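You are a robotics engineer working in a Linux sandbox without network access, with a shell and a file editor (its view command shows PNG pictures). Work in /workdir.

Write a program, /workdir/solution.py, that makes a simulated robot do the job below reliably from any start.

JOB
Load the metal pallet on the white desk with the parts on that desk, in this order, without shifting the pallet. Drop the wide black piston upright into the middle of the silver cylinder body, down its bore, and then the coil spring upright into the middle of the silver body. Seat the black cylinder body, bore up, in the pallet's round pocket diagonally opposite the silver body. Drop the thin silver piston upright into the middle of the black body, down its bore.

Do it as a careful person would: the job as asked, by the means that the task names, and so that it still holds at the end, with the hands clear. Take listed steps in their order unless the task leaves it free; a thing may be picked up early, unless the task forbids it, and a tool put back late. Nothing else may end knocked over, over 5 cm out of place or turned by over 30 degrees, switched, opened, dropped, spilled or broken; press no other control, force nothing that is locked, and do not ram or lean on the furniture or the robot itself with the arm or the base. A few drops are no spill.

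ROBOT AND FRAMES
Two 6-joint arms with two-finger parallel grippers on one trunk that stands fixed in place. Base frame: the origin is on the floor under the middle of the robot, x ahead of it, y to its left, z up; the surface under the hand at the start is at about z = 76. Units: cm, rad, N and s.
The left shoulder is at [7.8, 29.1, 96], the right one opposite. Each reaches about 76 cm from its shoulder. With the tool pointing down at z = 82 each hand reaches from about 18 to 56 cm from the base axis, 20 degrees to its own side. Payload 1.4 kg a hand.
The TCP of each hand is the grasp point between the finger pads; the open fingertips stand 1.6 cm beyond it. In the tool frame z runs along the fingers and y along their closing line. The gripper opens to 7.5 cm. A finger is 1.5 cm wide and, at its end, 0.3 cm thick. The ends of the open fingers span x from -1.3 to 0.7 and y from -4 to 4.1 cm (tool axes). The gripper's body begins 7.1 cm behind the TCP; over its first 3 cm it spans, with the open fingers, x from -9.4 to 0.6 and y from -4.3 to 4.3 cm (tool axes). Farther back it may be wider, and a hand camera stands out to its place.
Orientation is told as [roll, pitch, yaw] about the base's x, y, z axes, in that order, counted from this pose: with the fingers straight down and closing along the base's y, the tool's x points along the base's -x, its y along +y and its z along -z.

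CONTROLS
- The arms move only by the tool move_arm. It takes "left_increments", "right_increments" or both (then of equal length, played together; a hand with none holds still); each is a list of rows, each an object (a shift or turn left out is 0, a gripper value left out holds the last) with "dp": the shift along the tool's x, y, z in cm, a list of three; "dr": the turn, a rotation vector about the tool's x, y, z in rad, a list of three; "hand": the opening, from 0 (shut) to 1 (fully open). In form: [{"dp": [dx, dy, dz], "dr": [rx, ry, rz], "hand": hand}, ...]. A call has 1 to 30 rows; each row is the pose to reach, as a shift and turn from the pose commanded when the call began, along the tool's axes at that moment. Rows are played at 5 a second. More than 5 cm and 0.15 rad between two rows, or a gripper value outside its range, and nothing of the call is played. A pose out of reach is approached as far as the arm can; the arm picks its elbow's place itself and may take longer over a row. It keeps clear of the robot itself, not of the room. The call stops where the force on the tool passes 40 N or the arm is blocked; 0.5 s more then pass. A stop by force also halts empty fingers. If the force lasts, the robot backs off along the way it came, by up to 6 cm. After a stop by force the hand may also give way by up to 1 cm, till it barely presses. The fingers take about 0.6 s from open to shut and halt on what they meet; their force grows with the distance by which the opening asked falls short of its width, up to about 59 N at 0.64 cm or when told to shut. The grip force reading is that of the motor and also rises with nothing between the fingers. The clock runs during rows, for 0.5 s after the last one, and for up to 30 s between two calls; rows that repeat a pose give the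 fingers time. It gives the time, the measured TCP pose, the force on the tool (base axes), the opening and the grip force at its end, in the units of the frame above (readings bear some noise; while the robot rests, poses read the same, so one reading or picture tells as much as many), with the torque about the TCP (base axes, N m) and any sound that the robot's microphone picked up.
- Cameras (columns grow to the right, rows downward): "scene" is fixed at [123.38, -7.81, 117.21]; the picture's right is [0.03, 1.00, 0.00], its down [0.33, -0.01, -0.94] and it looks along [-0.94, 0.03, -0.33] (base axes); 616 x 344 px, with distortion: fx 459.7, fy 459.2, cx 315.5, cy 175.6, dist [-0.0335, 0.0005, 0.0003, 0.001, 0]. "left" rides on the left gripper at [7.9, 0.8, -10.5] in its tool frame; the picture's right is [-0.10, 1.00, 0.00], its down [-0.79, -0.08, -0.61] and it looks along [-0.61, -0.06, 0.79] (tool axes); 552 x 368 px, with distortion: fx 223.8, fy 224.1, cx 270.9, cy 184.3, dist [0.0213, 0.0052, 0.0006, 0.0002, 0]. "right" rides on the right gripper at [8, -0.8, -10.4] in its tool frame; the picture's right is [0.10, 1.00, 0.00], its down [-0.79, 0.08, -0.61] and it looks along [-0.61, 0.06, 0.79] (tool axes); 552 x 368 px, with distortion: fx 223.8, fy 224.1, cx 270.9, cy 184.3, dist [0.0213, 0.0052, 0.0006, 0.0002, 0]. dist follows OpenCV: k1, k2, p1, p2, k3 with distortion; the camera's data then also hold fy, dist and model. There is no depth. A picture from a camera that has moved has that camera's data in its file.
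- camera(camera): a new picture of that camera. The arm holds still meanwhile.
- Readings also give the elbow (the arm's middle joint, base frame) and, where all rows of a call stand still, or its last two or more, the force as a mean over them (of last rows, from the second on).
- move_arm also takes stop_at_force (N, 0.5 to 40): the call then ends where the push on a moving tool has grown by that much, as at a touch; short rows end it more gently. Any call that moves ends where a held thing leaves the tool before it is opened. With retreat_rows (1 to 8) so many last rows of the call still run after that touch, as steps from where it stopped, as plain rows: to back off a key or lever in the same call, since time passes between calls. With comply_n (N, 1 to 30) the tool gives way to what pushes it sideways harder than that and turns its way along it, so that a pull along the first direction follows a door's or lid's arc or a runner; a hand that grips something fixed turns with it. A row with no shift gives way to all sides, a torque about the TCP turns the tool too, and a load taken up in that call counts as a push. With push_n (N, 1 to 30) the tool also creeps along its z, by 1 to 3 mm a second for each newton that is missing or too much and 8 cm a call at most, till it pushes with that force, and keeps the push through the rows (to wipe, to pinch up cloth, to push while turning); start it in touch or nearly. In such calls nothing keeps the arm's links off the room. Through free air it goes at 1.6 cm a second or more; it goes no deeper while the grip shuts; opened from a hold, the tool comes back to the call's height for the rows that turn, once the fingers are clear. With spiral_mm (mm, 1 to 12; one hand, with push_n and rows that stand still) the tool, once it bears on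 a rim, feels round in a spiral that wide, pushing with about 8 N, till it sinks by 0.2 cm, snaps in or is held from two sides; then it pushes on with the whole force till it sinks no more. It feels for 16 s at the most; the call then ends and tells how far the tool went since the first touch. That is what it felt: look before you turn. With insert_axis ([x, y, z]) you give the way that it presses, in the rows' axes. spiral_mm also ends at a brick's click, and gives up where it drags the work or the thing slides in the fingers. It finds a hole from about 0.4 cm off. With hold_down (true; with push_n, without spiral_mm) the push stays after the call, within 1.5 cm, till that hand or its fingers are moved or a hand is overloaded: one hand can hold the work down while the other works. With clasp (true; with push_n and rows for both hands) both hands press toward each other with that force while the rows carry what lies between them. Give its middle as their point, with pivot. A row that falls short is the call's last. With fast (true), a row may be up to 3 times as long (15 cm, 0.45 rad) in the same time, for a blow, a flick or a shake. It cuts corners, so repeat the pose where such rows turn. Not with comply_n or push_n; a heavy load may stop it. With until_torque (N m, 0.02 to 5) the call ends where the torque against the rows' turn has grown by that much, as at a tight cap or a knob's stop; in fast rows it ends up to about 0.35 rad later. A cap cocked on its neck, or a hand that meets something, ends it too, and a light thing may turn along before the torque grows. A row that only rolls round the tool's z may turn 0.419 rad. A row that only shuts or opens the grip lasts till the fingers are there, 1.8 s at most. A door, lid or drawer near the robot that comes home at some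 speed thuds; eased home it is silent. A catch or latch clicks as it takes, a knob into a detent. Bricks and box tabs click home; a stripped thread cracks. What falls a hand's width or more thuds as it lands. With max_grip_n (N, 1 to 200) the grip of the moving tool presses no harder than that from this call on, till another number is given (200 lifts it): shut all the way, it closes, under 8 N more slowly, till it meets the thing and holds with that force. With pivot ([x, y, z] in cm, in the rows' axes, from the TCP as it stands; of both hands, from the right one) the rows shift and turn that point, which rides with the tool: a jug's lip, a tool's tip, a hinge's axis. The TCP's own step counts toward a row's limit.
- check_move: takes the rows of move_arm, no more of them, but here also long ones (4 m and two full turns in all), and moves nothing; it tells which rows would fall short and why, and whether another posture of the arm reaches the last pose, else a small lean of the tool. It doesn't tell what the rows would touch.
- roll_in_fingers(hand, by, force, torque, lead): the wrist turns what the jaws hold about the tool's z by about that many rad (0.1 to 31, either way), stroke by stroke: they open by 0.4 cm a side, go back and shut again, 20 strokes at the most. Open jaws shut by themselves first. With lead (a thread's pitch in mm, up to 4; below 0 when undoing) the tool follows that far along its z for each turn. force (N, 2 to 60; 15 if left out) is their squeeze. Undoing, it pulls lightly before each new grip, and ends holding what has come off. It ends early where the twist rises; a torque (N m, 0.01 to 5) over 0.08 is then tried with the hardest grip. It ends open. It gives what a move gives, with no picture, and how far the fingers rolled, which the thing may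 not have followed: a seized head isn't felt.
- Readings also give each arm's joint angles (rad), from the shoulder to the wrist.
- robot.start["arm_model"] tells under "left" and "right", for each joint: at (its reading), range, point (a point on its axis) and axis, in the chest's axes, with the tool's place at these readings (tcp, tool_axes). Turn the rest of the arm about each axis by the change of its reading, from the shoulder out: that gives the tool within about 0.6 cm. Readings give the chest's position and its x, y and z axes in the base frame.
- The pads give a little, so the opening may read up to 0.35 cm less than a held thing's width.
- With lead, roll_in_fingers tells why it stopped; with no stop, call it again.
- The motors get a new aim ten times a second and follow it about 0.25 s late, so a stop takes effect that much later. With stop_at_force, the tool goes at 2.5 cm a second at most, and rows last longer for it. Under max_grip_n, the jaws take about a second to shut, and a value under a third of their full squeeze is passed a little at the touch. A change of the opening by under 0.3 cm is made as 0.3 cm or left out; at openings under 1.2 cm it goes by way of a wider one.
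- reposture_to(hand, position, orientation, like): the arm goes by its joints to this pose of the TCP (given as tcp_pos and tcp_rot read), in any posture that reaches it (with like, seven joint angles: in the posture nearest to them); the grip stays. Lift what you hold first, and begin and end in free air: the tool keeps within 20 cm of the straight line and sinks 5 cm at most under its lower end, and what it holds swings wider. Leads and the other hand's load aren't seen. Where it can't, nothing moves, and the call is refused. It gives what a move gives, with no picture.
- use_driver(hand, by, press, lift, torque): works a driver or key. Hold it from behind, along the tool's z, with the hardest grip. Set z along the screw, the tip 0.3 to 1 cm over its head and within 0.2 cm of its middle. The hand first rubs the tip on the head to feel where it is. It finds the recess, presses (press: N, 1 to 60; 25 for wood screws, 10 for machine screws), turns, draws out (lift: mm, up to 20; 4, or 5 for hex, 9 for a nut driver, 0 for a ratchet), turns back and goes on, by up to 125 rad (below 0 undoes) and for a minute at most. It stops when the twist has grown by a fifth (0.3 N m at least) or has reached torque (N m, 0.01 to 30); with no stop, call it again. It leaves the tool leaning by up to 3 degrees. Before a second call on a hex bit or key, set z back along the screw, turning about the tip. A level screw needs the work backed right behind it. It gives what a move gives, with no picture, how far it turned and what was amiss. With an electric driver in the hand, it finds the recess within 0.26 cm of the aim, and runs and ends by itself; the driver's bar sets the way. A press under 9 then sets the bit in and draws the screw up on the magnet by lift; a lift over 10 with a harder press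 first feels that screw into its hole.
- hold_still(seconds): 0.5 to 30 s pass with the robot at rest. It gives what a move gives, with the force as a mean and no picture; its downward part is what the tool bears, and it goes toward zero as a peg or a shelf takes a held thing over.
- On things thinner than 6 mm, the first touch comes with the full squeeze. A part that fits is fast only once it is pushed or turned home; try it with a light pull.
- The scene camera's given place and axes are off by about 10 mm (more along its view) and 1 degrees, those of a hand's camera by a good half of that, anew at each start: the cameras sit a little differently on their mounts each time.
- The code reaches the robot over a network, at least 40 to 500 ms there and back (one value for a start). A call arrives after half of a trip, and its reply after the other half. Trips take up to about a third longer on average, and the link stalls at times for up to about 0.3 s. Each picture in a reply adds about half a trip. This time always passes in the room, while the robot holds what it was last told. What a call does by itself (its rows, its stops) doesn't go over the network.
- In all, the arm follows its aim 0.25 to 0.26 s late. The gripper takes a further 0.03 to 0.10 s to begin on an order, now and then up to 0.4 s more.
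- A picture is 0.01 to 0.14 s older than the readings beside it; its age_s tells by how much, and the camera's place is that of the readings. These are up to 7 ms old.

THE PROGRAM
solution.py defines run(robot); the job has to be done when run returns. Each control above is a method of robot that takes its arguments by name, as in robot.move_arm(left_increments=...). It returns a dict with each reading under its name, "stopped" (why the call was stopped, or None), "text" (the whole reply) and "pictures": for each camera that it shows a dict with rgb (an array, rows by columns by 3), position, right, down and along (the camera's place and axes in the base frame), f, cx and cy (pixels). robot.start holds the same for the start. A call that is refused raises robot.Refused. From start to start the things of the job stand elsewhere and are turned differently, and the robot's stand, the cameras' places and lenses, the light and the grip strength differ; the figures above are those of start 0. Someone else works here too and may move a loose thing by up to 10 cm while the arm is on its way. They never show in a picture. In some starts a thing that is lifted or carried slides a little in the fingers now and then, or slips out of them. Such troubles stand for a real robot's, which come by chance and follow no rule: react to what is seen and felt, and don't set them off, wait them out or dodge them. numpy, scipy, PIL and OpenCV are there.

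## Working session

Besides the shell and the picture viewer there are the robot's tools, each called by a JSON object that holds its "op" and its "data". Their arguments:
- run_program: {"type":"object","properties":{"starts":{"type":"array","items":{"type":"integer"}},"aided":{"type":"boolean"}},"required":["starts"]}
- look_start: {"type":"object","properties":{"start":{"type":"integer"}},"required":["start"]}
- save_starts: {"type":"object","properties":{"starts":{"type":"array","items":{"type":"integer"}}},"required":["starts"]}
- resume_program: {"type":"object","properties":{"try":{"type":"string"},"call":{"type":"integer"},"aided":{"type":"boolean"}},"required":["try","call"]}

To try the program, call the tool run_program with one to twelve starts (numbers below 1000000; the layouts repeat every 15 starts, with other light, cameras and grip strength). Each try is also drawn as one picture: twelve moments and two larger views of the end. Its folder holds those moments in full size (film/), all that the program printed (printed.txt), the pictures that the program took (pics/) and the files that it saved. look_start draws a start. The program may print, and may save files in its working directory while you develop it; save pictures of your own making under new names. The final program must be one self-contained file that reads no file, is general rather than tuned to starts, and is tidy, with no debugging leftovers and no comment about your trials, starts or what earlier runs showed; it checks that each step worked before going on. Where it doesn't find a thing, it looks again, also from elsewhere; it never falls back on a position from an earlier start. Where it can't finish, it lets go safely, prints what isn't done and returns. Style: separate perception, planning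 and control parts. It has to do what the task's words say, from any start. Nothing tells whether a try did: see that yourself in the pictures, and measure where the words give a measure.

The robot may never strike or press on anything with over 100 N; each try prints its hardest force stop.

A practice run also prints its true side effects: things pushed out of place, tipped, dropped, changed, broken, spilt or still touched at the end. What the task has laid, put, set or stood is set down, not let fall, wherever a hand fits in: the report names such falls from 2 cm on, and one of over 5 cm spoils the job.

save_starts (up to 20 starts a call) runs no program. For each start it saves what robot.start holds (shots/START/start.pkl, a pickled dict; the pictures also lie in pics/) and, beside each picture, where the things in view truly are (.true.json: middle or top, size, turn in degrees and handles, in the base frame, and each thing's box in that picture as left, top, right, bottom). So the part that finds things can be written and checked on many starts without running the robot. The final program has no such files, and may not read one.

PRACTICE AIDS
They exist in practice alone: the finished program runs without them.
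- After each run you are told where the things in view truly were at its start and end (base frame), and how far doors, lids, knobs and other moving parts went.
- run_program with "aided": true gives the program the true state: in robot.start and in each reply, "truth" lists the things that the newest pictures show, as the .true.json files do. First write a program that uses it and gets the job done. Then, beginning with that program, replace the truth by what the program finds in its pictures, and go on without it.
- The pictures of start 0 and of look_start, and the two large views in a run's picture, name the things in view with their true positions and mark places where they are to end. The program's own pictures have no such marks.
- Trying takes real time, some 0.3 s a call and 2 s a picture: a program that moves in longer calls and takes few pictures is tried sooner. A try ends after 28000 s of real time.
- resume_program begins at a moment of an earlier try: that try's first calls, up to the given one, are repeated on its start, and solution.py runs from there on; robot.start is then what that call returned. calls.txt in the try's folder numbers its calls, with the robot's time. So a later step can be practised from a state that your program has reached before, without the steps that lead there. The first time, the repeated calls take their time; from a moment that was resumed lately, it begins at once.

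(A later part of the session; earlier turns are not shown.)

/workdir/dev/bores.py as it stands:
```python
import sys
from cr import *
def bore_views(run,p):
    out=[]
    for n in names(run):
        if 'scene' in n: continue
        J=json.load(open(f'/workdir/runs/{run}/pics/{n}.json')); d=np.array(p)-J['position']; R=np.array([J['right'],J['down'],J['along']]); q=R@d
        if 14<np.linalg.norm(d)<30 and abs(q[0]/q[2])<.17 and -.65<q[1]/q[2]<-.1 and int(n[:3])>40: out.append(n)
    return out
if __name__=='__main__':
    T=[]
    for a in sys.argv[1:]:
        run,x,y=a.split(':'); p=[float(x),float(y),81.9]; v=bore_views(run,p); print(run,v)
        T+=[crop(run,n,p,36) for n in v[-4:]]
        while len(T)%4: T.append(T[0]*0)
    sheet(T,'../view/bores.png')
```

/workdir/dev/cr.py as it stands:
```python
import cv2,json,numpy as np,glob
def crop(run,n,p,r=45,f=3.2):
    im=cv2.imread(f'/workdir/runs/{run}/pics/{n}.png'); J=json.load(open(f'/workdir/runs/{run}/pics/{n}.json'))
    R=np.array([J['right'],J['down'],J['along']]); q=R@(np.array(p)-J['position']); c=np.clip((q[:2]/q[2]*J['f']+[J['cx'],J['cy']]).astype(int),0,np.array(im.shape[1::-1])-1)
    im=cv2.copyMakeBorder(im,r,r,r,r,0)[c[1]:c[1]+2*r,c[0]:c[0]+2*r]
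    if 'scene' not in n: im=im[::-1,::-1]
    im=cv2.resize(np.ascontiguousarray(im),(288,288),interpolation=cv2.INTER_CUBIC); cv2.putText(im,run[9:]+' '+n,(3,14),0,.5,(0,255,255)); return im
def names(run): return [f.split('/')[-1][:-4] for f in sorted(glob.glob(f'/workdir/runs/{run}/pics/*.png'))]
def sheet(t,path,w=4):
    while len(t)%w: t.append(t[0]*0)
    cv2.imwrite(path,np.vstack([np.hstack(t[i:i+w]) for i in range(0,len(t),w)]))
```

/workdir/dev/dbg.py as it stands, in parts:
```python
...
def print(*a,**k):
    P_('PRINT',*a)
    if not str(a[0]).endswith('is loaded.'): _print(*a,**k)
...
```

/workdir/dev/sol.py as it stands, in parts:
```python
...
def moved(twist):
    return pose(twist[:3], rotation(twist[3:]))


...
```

{"op": "run_program", "data": {"starts": [3012,3013,3014,4500,4501,4502,77703,77704,77705,900006,900007,900008]}}

```text
start 3012: the program ran to its end; ended at 298 s after 139 calls; force stops 0; side effects: none; picture: runs/034_start3012/film.png
truly, at the start (base frame, cm): wide piston middle [46.2, -0.4, 77.0], turned 52.0 degrees; wide-bore cylinder body middle [60.6, -2.2, 80.7], turned 135.0 degrees; coil spring middle [48.5, 3.7, 76.7], turned -99.0 degrees; narrow-bore cylinder body middle [70.9, 16.6, 77.1], turned 50.0 degrees; pallet 04 front right pocket top [64.0, 10.6, 79.4], turned 135.0 degrees; thin piston middle [65.8, 21.5, 77.0], turned 160.0 degrees; laptop middle [48.2, -35.2, 77.2], turned -139.0 degrees; enter key middle [44.2, -42.7, 78.5], slid to -0.0 (shut 0.0, open 0.2); network plug middle [62.1, -20.2, 77.4], turned -139.0 degrees; workpiece pallet middle [62.3, 4.2, 78.0], turned 135.0 degrees
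truly, at the end (base frame, cm): wide piston middle [60.5, -2.4, 80.8], turned 35.0 degrees; wide-bore cylinder body middle [60.5, -2.3, 80.7], turned 138.0 degrees; coil spring middle [60.5, -2.2, 80.9], turned -112.0 degrees; narrow-bore cylinder body middle [64.0, 10.6, 80.6], turned 51.0 degrees; pallet 04 front right pocket top [64.0, 10.6, 79.4], turned 135.0 degrees; thin piston middle [63.9, 10.6, 80.8], turned 152.0 degrees; laptop middle [48.2, -35.2, 77.2], turned -139.0 degrees; enter key middle [44.2, -42.7, 78.5], slid to -0.0 (shut 0.0, open 0.2); laptop lid middle [60.0, -48.8, 91.0], turned to 112.0 degrees (shut 0.0, open 130.0); network plug middle [62.1, -20.2, 77.4], turned -139.0 degrees; workpiece pallet middle [62.3, 4.2, 78.0], turned 135.0 degrees
truly, parts that move: enter key slides from 0 (shut) to 2 (open) mm: -0 at the start, -0 to -0 on the way, -0 at the end; laptop lid turns from 0 (shut) to 130 (open) degrees: 112 at the start, 112 to 112 on the way, 112 at the end
The wide black piston is loaded.
The coil spring is loaded.
The black cylinder body is loaded.
The thin silver piston is loaded.

start 3013: the program ran to its end; ended at 269 s after 148 calls; force stops 0; side effects: none; picture: runs/034_start3013/film.png
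truly, at the start (base frame, cm): wide piston middle [39.3, -6.5, 77.0], turned -23.0 degrees; wide-bore cylinder body middle [51.4, -16.2, 80.7], turned 135.0 degrees; coil spring middle [44.3, -6.9, 76.7], turned 144.0 degrees; narrow-bore cylinder body middle [58.2, 9.7, 77.1], turned -69.0 degrees; pallet 04 front right pocket top [54.9, -3.4, 79.4], turned 135.0 degrees; thin piston middle [45.9, 2.3, 77.0], turned 158.0 degrees; workpiece pallet middle [53.2, -9.8, 78.0], turned 135.0 degrees; network plug middle [55.0, -27.3, 77.4], turned -139.0 degrees; laptop middle [41.2, -42.3, 77.2], turned -139.0 degrees; enter key middle [37.1, -49.8, 78.5], slid to -0.0 (shut 0.0, open 0.2)
truly, at the end (base frame, cm): wide piston middle [51.3, -16.0, 80.8], turned -44.0 degrees; wide-bore cylinder body middle [51.4, -16.1, 80.7], turned 135.0 degrees; narrow-bore cylinder body middle [54.8, -3.4, 80.6], turned -81.0 degrees; pallet 04 front right pocket top [54.9, -3.4, 79.4], turned 135.0 degrees; thin piston middle [54.9, -3.4, 80.8], turned 136.0 degrees; laptop middle [41.2, -42.3, 77.2], turned -139.0 degrees; network plug middle [55.0, -27.3, 77.4], turned -139.0 degrees; enter key middle [37.1, -49.8, 78.5], slid to -0.0 (shut 0.0, open 0.2); workpiece pallet middle [53.2, -9.8, 78.0], turned 135.0 degrees; laptop lid middle [52.9, -55.8, 91.0], turned to 112.0 degrees (shut 0.0, open 130.0)
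truly, parts that move: enter key slides from 0 (shut) to 2 (open) mm: -0 at the start, -0 to -0 on the way, -0 at the end; laptop lid turns from 0 (shut) to 130 (open) degrees: 112 at the start, 112 to 112 on the way, 112 at the end
The wide black piston is loaded.
The coil spring is loaded.
The black cylinder body is loaded.
The thin silver piston is loaded.

start 3014: the program ran to its end; ended at 288 s after 150 calls; force stops 0; side effects: none; picture: runs/034_start3014/film.png
truly, at the start (base frame, cm): wide piston middle [45.7, 6.9, 77.0], turned 116.0 degrees; wide-bore cylinder body middle [60.1, -7.5, 80.7], turned 135.0 degrees; coil spring middle [49.2, 0.3, 76.7], turned 107.0 degrees; narrow-bore cylinder body middle [68.4, 21.8, 77.1], turned 149.0 degrees; pallet 04 front right pocket top [63.5, 5.3, 79.4], turned 135.0 degrees; thin piston middle [57.7, 18.2, 77.0], turned -138.0 degrees; laptop middle [48.2, -35.2, 77.2], turned -139.0 degrees; enter key middle [44.2, -42.7, 78.5], slid to -0.0 (shut 0.0, open 0.2); network plug middle [62.1, -20.2, 77.4], turned -139.0 degrees; workpiece pallet middle [61.8, -1.1, 78.0], turned 135.0 degrees
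truly, at the end (base frame, cm): wide piston middle [60.0, -7.6, 80.8], turned 96.0 degrees; wide-bore cylinder body middle [60.1, -7.6, 80.7], turned 135.0 degrees; coil spring middle [60.0, -7.7, 80.9], turned 84.0 degrees; narrow-bore cylinder body middle [63.5, 5.3, 80.6], turned 133.0 degrees; pallet 04 front right pocket top [63.5, 5.3, 79.4], turned 135.0 degrees; thin piston middle [63.5, 5.3, 80.8], turned -131.0 degrees; laptop middle [48.2, -35.2, 77.2], turned -139.0 degrees; enter key middle [44.2, -42.7, 78.5], slid to -0.0 (shut 0.0, open 0.2); laptop lid middle [60.0, -48.8, 91.0], turned to 112.0 degrees (shut 0.0, open 130.0); network plug middle [62.1, -20.2, 77.4], turned -139.0 degrees; workpiece pallet middle [61.8, -1.1, 78.0], turned 135.0 degrees
truly, parts that move: enter key slides from 0 (shut) to 2 (open) mm: -0 at the start, -0 to -0 on the way, -0 at the end; laptop lid turns from 0 (shut) to 130 (open) degrees: 112 at the start, 112 to 112 on the way, 112 at the end
The wide black piston is loaded.
Trying again: the coil spring isn't where it was.
The coil spring is loaded.
The black cylinder body is loaded.
The thin silver piston is loaded.

start 4500: the program ran to its end; ended at 246 s after 138 calls; force stops 0; side effects: none; picture: runs/034_start4500/film.png
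truly, at the start (base frame, cm): wide piston middle [41.9, -1.3, 77.0], turned -115.0 degrees; wide-bore cylinder body middle [56.0, -4.8, 80.7], turned 135.0 degrees; coil spring middle [47.4, 8.3, 76.7], turned 86.0 degrees; narrow-bore cylinder body middle [64.3, 21.2, 77.1], turned 5.0 degrees; pallet 04 front right pocket top [59.5, 8.0, 79.4], turned 135.0 degrees; thin piston middle [60.9, 15.6, 77.0], turned -168.0 degrees; workpiece pallet middle [57.8, 1.6, 78.0], turned 135.0 degrees; network plug middle [58.6, -23.8, 77.4], turned -139.0 degrees; laptop middle [44.7, -38.7, 77.2], turned -139.0 degrees; enter key middle [40.6, -46.3, 78.5], slid to -0.0 (shut 0.0, open 0.2)
truly, at the end (base frame, cm): wide piston middle [55.9, -4.9, 80.8], turned -124.0 degrees; wide-bore cylinder body middle [56.0, -4.8, 80.7], turned 136.0 degrees; coil spring middle [56.0, -4.8, 80.9], turned 69.0 degrees; narrow-bore cylinder body middle [59.4, 8.0, 80.6], turned -3.0 degrees; pallet 04 front right pocket top [59.5, 8.0, 79.4], turned 135.0 degrees; thin piston middle [59.4, 8.0, 80.8], turned 179.0 degrees; laptop middle [44.7, -38.7, 77.2], turned -139.0 degrees; enter key middle [40.6, -46.3, 78.5], slid to -0.0 (shut 0.0, open 0.2); network plug middle [58.6, -23.8, 77.4], turned -139.0 degrees; laptop lid middle [56.5, -52.3, 91.0], turned to 112.0 degrees (shut 0.0, open 130.0); workpiece pallet middle [57.8, 1.6, 78.0], turned 135.0 degrees
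truly, parts that move: enter key slides from 0 (shut) to 2 (open) mm: -0 at the start, -0 to -0 on the way, -0 at the end; laptop lid turns from 0 (shut) to 130 (open) degrees: 112 at the start, 112 to 112 on the way, 112 at the end
The wide black piston is loaded.
The coil spring is loaded.
The black cylinder body is loaded.
The thin silver piston is loaded.

start 4501: the program ran to its end; ended at 250 s after 141 calls; force stops 0; side effects: none; picture: runs/034_start4501/film.png
truly, at the start (base frame, cm): wide piston middle [58.5, -3.1, 77.0], turned 90.0 degrees; wide-bore cylinder body middle [65.4, -21.2, 80.7], turned 135.0 degrees; coil spring middle [60.1, -7.6, 76.7], turned -56.0 degrees; narrow-bore cylinder body middle [67.7, 2.0, 77.1], turned 26.0 degrees; pallet 04 front right pocket top [68.9, -8.5, 79.4], turned 135.0 degrees; thin piston middle [63.4, -5.4, 77.0], turned 41.0 degrees; laptop middle [41.2, -42.3, 77.2], turned -139.0 degrees; network plug middle [55.0, -27.3, 77.4], turned -139.0 degrees; enter key middle [37.1, -49.8, 78.5], slid to -0.0 (shut 0.0, open 0.2); laptop lid middle [52.9, -55.8, 91.0], turned to 112.0 degrees (shut 0.0, open 130.0); workpiece pallet middle [67.2, -14.8, 78.0], turned 135.0 degrees
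truly, at the end (base frame, cm): wide piston middle [65.3, -21.3, 80.8], turned 79.0 degrees; wide-bore cylinder body middle [65.4, -21.2, 80.7], turned 137.0 degrees; coil spring middle [65.3, -21.3, 80.9], turned -70.0 degrees; narrow-bore cylinder body middle [68.9, -8.5, 80.6], turned 21.0 degrees; pallet 04 front right pocket top [68.9, -8.5, 79.4], turned 135.0 degrees; thin piston middle [68.9, -8.5, 80.8], turned 40.0 degrees; laptop middle [41.2, -42.3, 77.2], turned -139.0 degrees; network plug middle [55.0, -27.3, 77.4], turned -139.0 degrees; enter key middle [37.1, -49.8, 78.5], slid to -0.0 (shut 0.0, open 0.2); laptop lid middle [52.9, -55.8, 91.0], turned to 112.0 degrees (shut 0.0, open 130.0); workpiece pallet middle [67.2, -14.9, 78.0], turned 135.0 degrees
truly, parts that move: enter key slides from 0 (shut) to 2 (open) mm: -0 at the start, -0 to -0 on the way, -0 at the end; laptop lid turns from 0 (shut) to 130 (open) degrees: 112 at the start, 112 to 112 on the way, 112 at the end
The wide black piston is loaded.
The coil spring is loaded.
The black cylinder body is loaded.
The thin silver piston is loaded.

start 4502: the program ran to its end; ended at 262 s after 140 calls; force stops 0; side effects: none; picture: runs/034_start4502/film.png
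truly, at the start (base frame, cm): wide piston middle [48.2, -9.5, 77.0], turned -86.0 degrees; wide-bore cylinder body middle [61.6, -10.4, 80.7], turned 135.0 degrees; coil spring middle [56.6, -13.0, 76.7], turned -137.0 degrees; narrow-bore cylinder body middle [65.1, 20.1, 77.1], turned -157.0 degrees; pallet 04 front right pocket top [65.1, 2.4, 79.4], turned 135.0 degrees; thin piston middle [43.4, 3.5, 77.0], turned -95.0 degrees; laptop middle [44.7, -38.7, 77.2], turned -139.0 degrees; network plug middle [58.6, -23.8, 77.4], turned -139.0 degrees; enter key middle [40.6, -46.3, 78.5], slid to -0.0 (shut 0.0, open 0.2); workpiece pallet middle [63.4, -4.0, 78.0], turned 135.0 degrees
truly, at the end (base frame, cm): wide piston middle [61.5, -10.3, 80.8], turned -86.0 degrees; wide-bore cylinder body middle [61.6, -10.3, 80.7], turned 138.0 degrees; coil spring middle [61.4, -10.4, 80.9], turned -137.0 degrees; narrow-bore cylinder body middle [65.0, 2.5, 80.6], turned -167.0 degrees; pallet 04 front right pocket top [65.1, 2.4, 79.4], turned 135.0 degrees; thin piston middle [65.1, 2.5, 80.8], turned -89.0 degrees; laptop middle [44.7, -38.7, 77.2], turned -139.0 degrees; enter key middle [40.6, -46.3, 78.5], slid to -0.0 (shut 0.0, open 0.2); network plug middle [58.6, -23.8, 77.4], turned -139.0 degrees; laptop lid middle [56.5, -52.3, 91.0], turned to 112.0 degrees (shut 0.0, open 130.0); workpiece pallet middle [63.3, -4.0, 78.0], turned 135.0 degrees
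truly, parts that move: enter key slides from 0 (shut) to 2 (open) mm: -0 at the start, -0 to -0 on the way, -0 at the end; laptop lid turns from 0 (shut) to 130 (open) degrees: 112 at the start, 112 to 112 on the way, 112 at the end
The wide black piston is loaded.
The coil spring is loaded.
The black cylinder body is loaded.
The thin silver piston is loaded.

start 77703: the program ran to its end; ended at 279 s after 149 calls; force stops 0; side effects: none; picture: runs/034_start77703/film.png
truly, at the start (base frame, cm): wide piston middle [53.0, 10.5, 77.0], turned 14.0 degrees; wide-bore cylinder body middle [64.8, -2.8, 80.7], turned 135.0 degrees; coil spring middle [44.6, 2.3, 76.7], turned 39.0 degrees; narrow-bore cylinder body middle [63.8, 21.2, 77.1], turned -102.0 degrees; pallet 04 front right pocket top [68.3, 10.0, 79.4], turned 135.0 degrees; thin piston middle [65.9, 14.8, 77.0], turned 122.0 degrees; laptop middle [44.7, -38.7, 77.2], turned -139.0 degrees; network plug middle [58.6, -23.8, 77.4], turned -139.0 degrees; enter key middle [40.6, -46.3, 78.5], slid to -0.0 (shut 0.0, open 0.2); workpiece pallet middle [66.5, 3.6, 78.0], turned 135.0 degrees
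truly, at the end (base frame, cm): wide piston middle [64.6, -2.8, 80.8], turned -4.0 degrees; wide-bore cylinder body middle [64.7, -2.8, 80.7], turned 133.0 degrees; coil spring middle [64.6, -2.9, 80.9], turned 25.0 degrees; narrow-bore cylinder body middle [68.2, 10.0, 80.6], turned -106.0 degrees; pallet 04 front right pocket top [68.3, 10.0, 79.4], turned 135.0 degrees; thin piston middle [68.2, 10.0, 80.8], turned 123.0 degrees; laptop middle [44.7, -38.7, 77.2], turned -139.0 degrees; enter key middle [40.6, -46.3, 78.5], slid to -0.0 (shut 0.0, open 0.2); network plug middle [58.6, -23.8, 77.4], turned -139.0 degrees; laptop lid middle [56.5, -52.3, 91.0], turned to 112.0 degrees (shut 0.0, open 130.0)
truly, parts that move: enter key slides from 0 (shut) to 2 (open) mm: -0 at the start, -0 to -0 on the way, -0 at the end; laptop lid turns from 0 (shut) to 130 (open) degrees: 112 at the start, 112 to 112 on the way, 112 at the end
The wide black piston is loaded.
The coil spring is loaded.
The black cylinder body is loaded.
The thin silver piston is loaded.

start 77704: the program ran to its end; ended at 252 s after 141 calls; force stops 0; side effects: none; picture: runs/034_start77704/film.png
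truly, at the start (base frame, cm): wide piston middle [41.2, 2.5, 77.0], turned 174.0 degrees; wide-bore cylinder body middle [62.3, -5.3, 80.7], turned 135.0 degrees; coil spring middle [45.8, -5.7, 76.7], turned 162.0 degrees; narrow-bore cylinder body middle [72.6, 12.8, 77.1], turned -8.0 degrees; pallet 04 front right pocket top [65.8, 7.5, 79.4], turned 135.0 degrees; thin piston middle [59.5, 9.2, 77.0], turned 47.0 degrees; workpiece pallet middle [64.1, 1.1, 78.0], turned 135.0 degrees; laptop middle [44.7, -38.7, 77.2], turned -139.0 degrees; network plug middle [58.6, -23.8, 77.4], turned -139.0 degrees; enter key middle [40.6, -46.3, 78.5], slid to -0.0 (shut 0.0, open 0.2)
truly, at the end (base frame, cm): wide piston middle [62.2, -5.3, 80.8], turned 146.0 degrees; wide-bore cylinder body middle [62.3, -5.2, 80.7], turned 137.0 degrees; coil spring middle [62.1, -5.3, 80.9], turned 153.0 degrees; narrow-bore cylinder body middle [65.7, 7.6, 80.6], turned 11.0 degrees; pallet 04 front right pocket top [65.8, 7.5, 79.4], turned 135.0 degrees; thin piston middle [65.8, 7.6, 80.8], turned 42.0 degrees; laptop middle [44.7, -38.7, 77.2], turned -139.0 degrees; enter key middle [40.6, -46.3, 78.5], slid to -0.0 (shut 0.0, open 0.2); network plug middle [58.6, -23.8, 77.4], turned -139.0 degrees; laptop lid middle [56.5, -52.3, 91.0], turned to 112.0 degrees (shut 0.0, open 130.0)
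truly, parts that move: enter key slides from 0 (shut) to 2 (open) mm: -0 at the start, -0 to -0 on the way, -0 at the end; laptop lid turns from 0 (shut) to 130 (open) degrees: 112 at the start, 112 to 112 on the way, 112 at the end
The wide black piston is loaded.
The coil spring is loaded.
The black cylinder body is loaded.
The thin silver piston is loaded.

start 77705: the program ran to its end; ended at 290 s after 153 calls; force stops 0; side effects: none; picture: runs/034_start77705/film.png
truly, at the start (base frame, cm): wide piston middle [48.9, 3.4, 77.0], turned -74.0 degrees; wide-bore cylinder body middle [52.3, -15.3, 80.7], turned 135.0 degrees; coil spring middle [36.9, -6.2, 76.7], turned -111.0 degrees; narrow-bore cylinder body middle [56.1, 12.5, 77.1], turned 17.0 degrees; pallet 04 front right pocket top [55.8, -2.5, 79.4], turned 135.0 degrees; thin piston middle [61.0, 4.0, 77.0], turned -153.0 degrees; workpiece pallet middle [54.0, -8.9, 78.0], turned 135.0 degrees; network plug middle [55.0, -27.3, 77.4], turned -139.0 degrees; laptop middle [41.2, -42.3, 77.2], turned -139.0 degrees; enter key middle [37.1, -49.8, 78.5], slid to -0.0 (shut 0.0, open 0.2)
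truly, at the end (base frame, cm): wide piston middle [52.1, -15.3, 80.8], turned -88.0 degrees; wide-bore cylinder body middle [52.2, -15.3, 80.7], turned 139.0 degrees; coil spring middle [52.1, -15.4, 80.9], turned -124.0 degrees; narrow-bore cylinder body middle [55.7, -2.5, 80.6], turned 5.0 degrees; pallet 04 front right pocket top [55.8, -2.5, 79.4], turned 135.0 degrees; thin piston middle [55.8, -2.4, 80.8], turned -161.0 degrees; laptop middle [41.2, -42.3, 77.2], turned -139.0 degrees; network plug middle [55.0, -27.3, 77.4], turned -139.0 degrees; enter key middle [37.1, -49.8, 78.5], slid to -0.0 (shut 0.0, open 0.2); workpiece pallet middle [54.0, -8.9, 78.0], turned 135.0 degrees; laptop lid middle [52.9, -55.8, 91.0], turned to 112.0 degrees (shut 0.0, open 130.0)
truly, parts that move: enter key slides from 0 (shut) to 2 (open) mm: -0 at the start, -0 to -0 on the way, -0 at the end; laptop lid turns from 0 (shut) to 130 (open) degrees: 112 at the start, 112 to 112 on the way, 112 at the end
The wide black piston is loaded.
Trying again: the coil spring isn't where it was.
The coil spring is loaded.
The black cylinder body is loaded.
The thin silver piston is loaded.

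start 900006: the program ran to its end; ended at 304 s after 144 calls; force stops 0; side effects: none; picture: runs/034_start900006/film.png
truly, at the start (base frame, cm): wide piston middle [47.7, -11.9, 77.0], turned 0.0 degrees; wide-bore cylinder body middle [67.6, -23.4, 80.7], turned 135.0 degrees; coil spring middle [49.5, -8.9, 76.7], turned 132.0 degrees; narrow-bore cylinder body middle [62.9, -5.4, 77.1], turned -28.0 degrees; pallet 04 front right pocket top [71.1, -10.6, 79.4], turned 135.0 degrees; thin piston middle [58.8, 3.7, 77.0], turned 60.0 degrees; laptop middle [41.2, -42.3, 77.2], turned -139.0 degrees; network plug middle [55.0, -27.3, 77.4], turned -139.0 degrees; enter key middle [37.1, -49.8, 78.5], slid to -0.0 (shut 0.0, open 0.2); laptop lid middle [52.9, -55.8, 91.0], turned to 112.0 degrees (shut 0.0, open 130.0); workpiece pallet middle [69.4, -17.0, 78.0], turned 135.0 degrees
truly, at the end (base frame, cm): wide piston middle [67.5, -23.4, 80.8], turned -25.0 degrees; wide-bore cylinder body middle [67.6, -23.4, 80.7], turned 140.0 degrees; narrow-bore cylinder body middle [71.0, -10.7, 80.6], turned -32.0 degrees; pallet 04 front right pocket top [71.1, -10.7, 79.4], turned 135.0 degrees; thin piston middle [71.0, -10.7, 80.8], turned 51.0 degrees; laptop middle [41.2, -42.3, 77.2], turned -139.0 degrees; network plug middle [55.0, -27.3, 77.4], turned -139.0 degrees; enter key middle [37.1, -49.8, 78.5], slid to -0.0 (shut 0.0, open 0.2); laptop lid middle [52.9, -55.8, 91.0], turned to 112.0 degrees (shut 0.0, open 130.0); workpiece pallet middle [69.4, -17.1, 78.0], turned 135.0 degrees
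truly, parts that move: enter key slides from 0 (shut) to 2 (open) mm: -0 at the start, -0 to -0 on the way, -0 at the end; laptop lid turns from 0 (shut) to 130 (open) degrees: 112 at the start, 112 to 112 on the way, 112 at the end
The wide black piston is loaded.
The coil spring is loaded.
The black cylinder body is loaded.
The thin silver piston is loaded.

start 900007: the program ran to its end; ended at 245 s after 139 calls; force stops 0; side effects: none; picture: runs/034_start900007/film.png
truly, at the start (base frame, cm): wide piston middle [43.0, 2.1, 77.0], turned 40.0 degrees; wide-bore cylinder body middle [56.4, -11.2, 80.7], turned 135.0 degrees; coil spring middle [45.6, -8.7, 76.7], turned 126.0 degrees; narrow-bore cylinder body middle [58.6, 14.8, 77.1], turned -115.0 degrees; pallet 04 front right pocket top [59.9, 1.6, 79.4], turned 135.0 degrees; thin piston middle [49.0, 6.2, 77.0], turned -23.0 degrees; workpiece pallet middle [58.1, -4.8, 78.0], turned 135.0 degrees; network plug middle [58.6, -23.8, 77.4], turned -139.0 degrees; laptop middle [44.7, -38.7, 77.2], turned -139.0 degrees; enter key middle [40.6, -46.3, 78.5], slid to -0.0 (shut 0.0, open 0.2)
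truly, at the end (base frame, cm): wide piston middle [56.3, -11.1, 80.8], turned 15.0 degrees; wide-bore cylinder body middle [56.3, -11.2, 80.7], turned 143.0 degrees; coil spring middle [56.3, -11.1, 80.9], turned 120.0 degrees; narrow-bore cylinder body middle [59.8, 1.6, 80.6], turned -128.0 degrees; pallet 04 front right pocket top [59.9, 1.6, 79.4], turned 135.0 degrees; thin piston middle [59.8, 1.6, 80.8], turned -31.0 degrees; laptop middle [44.7, -38.7, 77.2], turned -139.0 degrees; enter key middle [40.6, -46.3, 78.5], slid to -0.0 (shut 0.0, open 0.2); network plug middle [58.6, -23.8, 77.4], turned -139.0 degrees; laptop lid middle [56.5, -52.3, 91.0], turned to 112.0 degrees (shut 0.0, open 130.0); workpiece pallet middle [58.1, -4.8, 78.0], turned 135.0 degrees
truly, parts that move: enter key slides from 0 (shut) to 2 (open) mm: -0 at the start, -0 to -0 on the way, -0 at the end; laptop lid turns from 0 (shut) to 130 (open) degrees: 112 at the start, 112 to 112 on the way, 112 at the end
The wide black piston is loaded.
The coil spring is loaded.
The black cylinder body is loaded.
The thin silver piston is loaded.

start 900008: the program ran to its end; ended at 292 s after 138 calls; force stops 0; side effects: none; picture: runs/034_start900008/film.png
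truly, at the start (base frame, cm): wide piston middle [47.0, 0.5, 77.0], turned 24.0 degrees; wide-bore cylinder body middle [51.2, -16.4, 80.7], turned 135.0 degrees; coil spring middle [41.3, -9.6, 76.7], turned 58.0 degrees; narrow-bore cylinder body middle [60.5, 12.2, 77.1], turned -106.0 degrees; pallet 04 front right pocket top [54.7, -3.6, 79.4], turned 135.0 degrees; thin piston middle [49.4, 9.5, 77.0], turned 64.0 degrees; workpiece pallet middle [53.0, -10.0, 78.0], turned 135.0 degrees; laptop middle [41.2, -42.3, 77.2], turned -139.0 degrees; network plug middle [55.0, -27.3, 77.4], turned -139.0 degrees; enter key middle [37.1, -49.8, 78.5], slid to -0.0 (shut 0.0, open 0.2)
truly, at the end (base frame, cm): wide piston middle [51.1, -16.3, 80.8], turned 2.0 degrees; wide-bore cylinder body middle [51.2, -16.3, 80.7], turned 134.0 degrees; coil spring middle [51.2, -16.3, 80.9], turned 56.0 degrees; narrow-bore cylinder body middle [54.7, -3.6, 80.6], turned -119.0 degrees; pallet 04 front right pocket top [54.7, -3.6, 79.4], turned 135.0 degrees; thin piston middle [54.7, -3.6, 80.8], turned 50.0 degrees; laptop middle [41.2, -42.3, 77.2], turned -139.0 degrees; network plug middle [55.0, -27.3, 77.4], turned -139.0 degrees; enter key middle [37.1, -49.8, 78.5], slid to -0.0 (shut 0.0, open 0.2); workpiece pallet middle [53.0, -10.0, 78.0], turned 135.0 degrees; laptop lid middle [52.9, -55.8, 91.0], turned to 112.0 degrees (shut 0.0, open 130.0)
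truly, parts that move: enter key slides from 0 (shut) to 2 (open) mm: -0 at the start, -0 to -0 on the way, -0 at the end; laptop lid turns from 0 (shut) to 130 (open) degrees: 112 at the start, 112 to 112 on the way, 112 at the end
The wide black piston is loaded.
The coil spring is loaded.
The black cylinder body is loaded.
The thin silver piston is loaded.
```

```bash
cd /workdir/dev; rm ../view/bores.png; python bores.py 034_start3013:51.4:-16.1 034_start900006:67.6:-23.4; for s in 3013 77703; do echo $s; cut -d' ' -f4 ../runs/034_start$s/calls.txt | cut -c1-1 | tr -d '\n'; echo; done; cmp ../solution.py ../runs/034_start3013/solution.py && echo same
```

```text
034_start3013 ['045_right', '047_right', '062_right', '080_right', '083_right', '092_right', '106_right']
034_start900006 ['043_right', '045_right', '060_right', '081_right', '083_right', '097_right']
3013
cmmcmcmcmcmmcmcmcmcmccmcmcmcmmcmcmcmcmmmmmmmmmmmcmccmcmcmcmcmcmcmcmmmmmmmcmmmmmmmmmmmcmccmmcmcmcmmcmcmcmcmmmmmmmmmcmccmmcmcmcmcmcmcmcmmmmmmmmmmmcmcm
77703
cmmcmcmcmcmmcmcmcmcmccmcmcmcmcmcmcmcmmmmmmmmmmmcmccmcmcmcmcmcmcmcmmmmmmcmmmmmmmmmmmcmmccmcmcmmmcmmmcmcmcmcmmmmmmmmmmcmccmcmcmcmmcmcmcmcmmmmmmmmmmcmcm
same
```

View /workdir/view/bores.png

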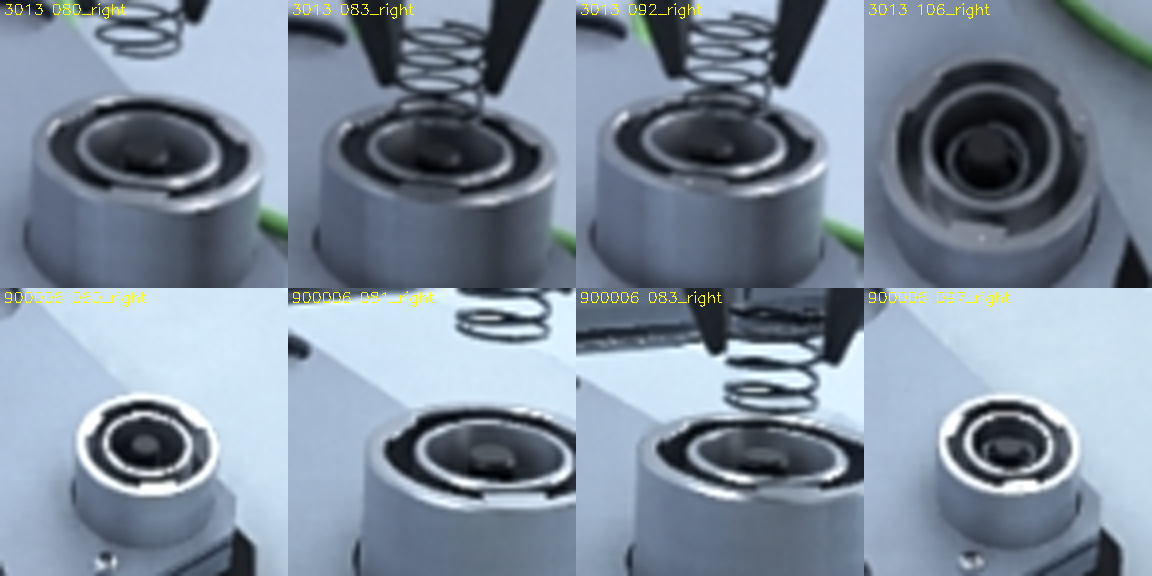

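View /workdir/runs/034_start3013/film.png

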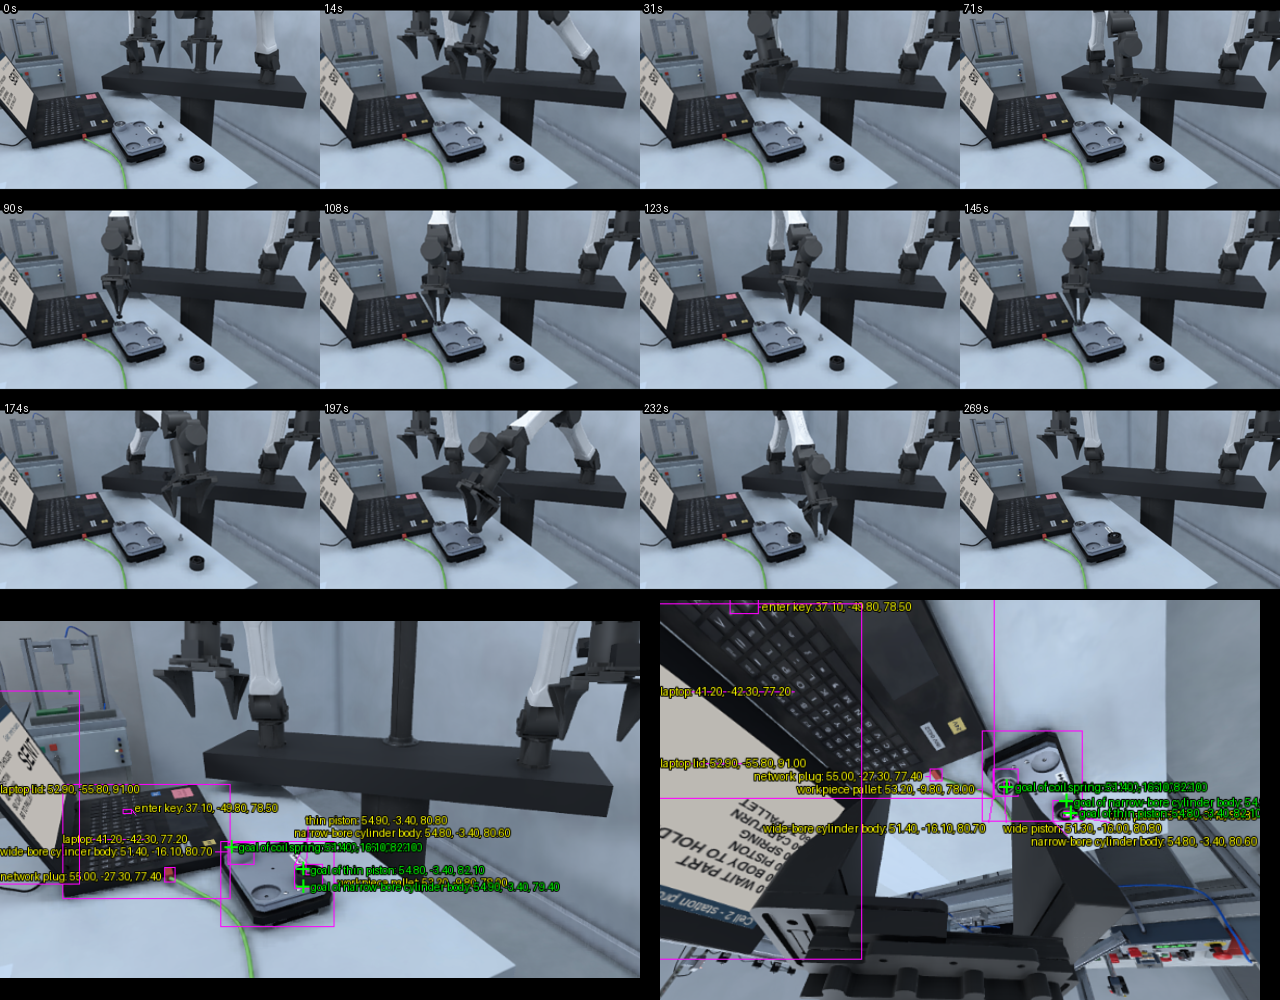

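```bash
cd /workdir/dev; for d in ../runs/034_*; do echo "${d#*start} $(cut -d' ' -f4 $d/calls.txt | cut -c1-1 | tr -d '\n' | cut -c20-)"; done; python - <<'E'
from cr import *
T=[]
for run,p in (('034_start3014',[49.2,0.3,76.7]),('034_start77705',[36.9,-6.2,76.7])):
    sc=[n for n in names(run) if 'scene' in n and int(n[:3])>40][:2]; print(run,sc)
    for n in sc:
        T.append(crop(run,n,p,80))
sheet(T,'../view/moved.png')
E
```

```text
3012 mccmcmcmcmmmcmcmcmcmmmmmmmmmmmcmccmcmcmcmcmcmcmcmmmmmmmmmcmmccmcmcmcmmcmcmcmcmmmmmmmmmcmccmcmcmcmmcmcmcmcmmmmmmmmmmmcmcm
3013 mccmcmcmcmmcmcmcmcmmmmmmmmmmmcmccmcmcmcmcmcmcmcmmmmmmmcmmmmmmmmmmmcmccmmcmcmcmmcmcmcmcmmmmmmmmmcmccmmcmcmcmcmcmcmcmmmmmmmmmmmcmcm
3014 mccmcmcmcmmcmcmcmcmmmmmmmmmmmcmccmcmcmmmmccmcmcmcmcmcmcmcmmmmmmmmmcmmccmcmcmcmmmmcmcmcmcmmmmmmmmmmmcmccmcmcmcmcmcmcmcmmmmmmmmmmcmcm
4500 mccmcmcmcmmcmcmcmcmmmmmmmmmmmcmccmcmcmcmcmcmcmcmmmmmmmmmcmmccmcmcmcmmcmcmcmcmmmmmmmmmmcmccmcmcmcmmcmcmcmcmmmmmmmmmmcmcm
4501 mccmcmcmcmmmmcmcmcmcmmmmmmmmmmmmcmccmcmcmcmmmcmcmcmcmmmmmmmmmcmccmcmcmcmmcmcmcmcmmmmmmmmmcmccmcmcmcmcmcmcmcmmmmmmmmmmmcmcm
4502 mccmcmcmcmmmcmcmcmcmmmmmmmmmmmmcmccmcmcmcmcmcmcmcmmmmmmmmmcmccmmcmcmcmcmcmcmcmmmmmmmmmcmccmcmcmcmmmcmcmcmcmmmmmmmmmmmcmcm
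77703 mccmcmcmcmcmcmcmcmmmmmmmmmmmcmccmcmcmcmcmcmcmcmmmmmmcmmmmmmmmmmmcmmccmcmcmmmcmmmcmcmcmcmmmmmmmmmmcmccmcmcmcmmcmcmcmcmmmmmmmmmmcmcm
77704 mccmcmcmcmcmcmcmcmmmmmmmmmmmmcmccmcmcmcmcmcmcmcmmmmmmmmmmcmmccmcmcmmmcmmmmcmcmcmcmmmmmmmmmmcmccmcmcmcmcmcmcmcmmmmmmmmmcmcm
77705 mccmcmcmmcmcmcmcmcmmmmmmmmmmcmccmcmcmmmmccmcmcmcmmcmmcmcmcmcmmmmmmmmmcmccmmcmcmcmmmcmcmcmcmmmmmmmmmmcmccmcmcmcmcmcmcmcmmmmmmmmmmmmcmcm
900006 cmcmcmcmmmcmcmcmcmmmmmmmmmmmcmccmcmcmcmmmcmcmcmcmmmmmmmmmmmcmmccmcmcmcmmmmmmcmcmcmcmmmmmmmmmcmccmcmcmcmcmcmcmcmmmmmmmmmmmcmcm
900007 mccmcmcmcmmcmcmcmcmmmmmmmmmmmmcmccmcmcmcmmmcmcmcmcmmmmmmmmmmcmccmmcmcmcmcmcmcmcmmmmmmmmmcmccmcmcmcmcmcmcmcmmmmmmmmmmcmcm
900008 mccmcmcmcmcmcmcmcmmmmmmmmmmcmccmcmcmcmmmcmcmcmcmmmmmmmmmcmccmmcmcmcmcmcmcmcmmmmmmmmmmmcmccmmcmcmcmcmcmcmcmmmmmmmmmmcmcm
034_start3014 ['066_scene', '078_scene']
034_start77705 ['064_scene', '075_scene']
```

View /workdir/view/moved.png

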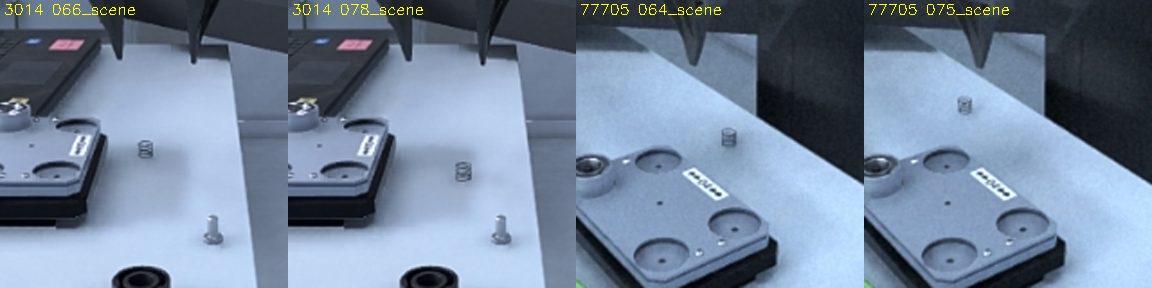

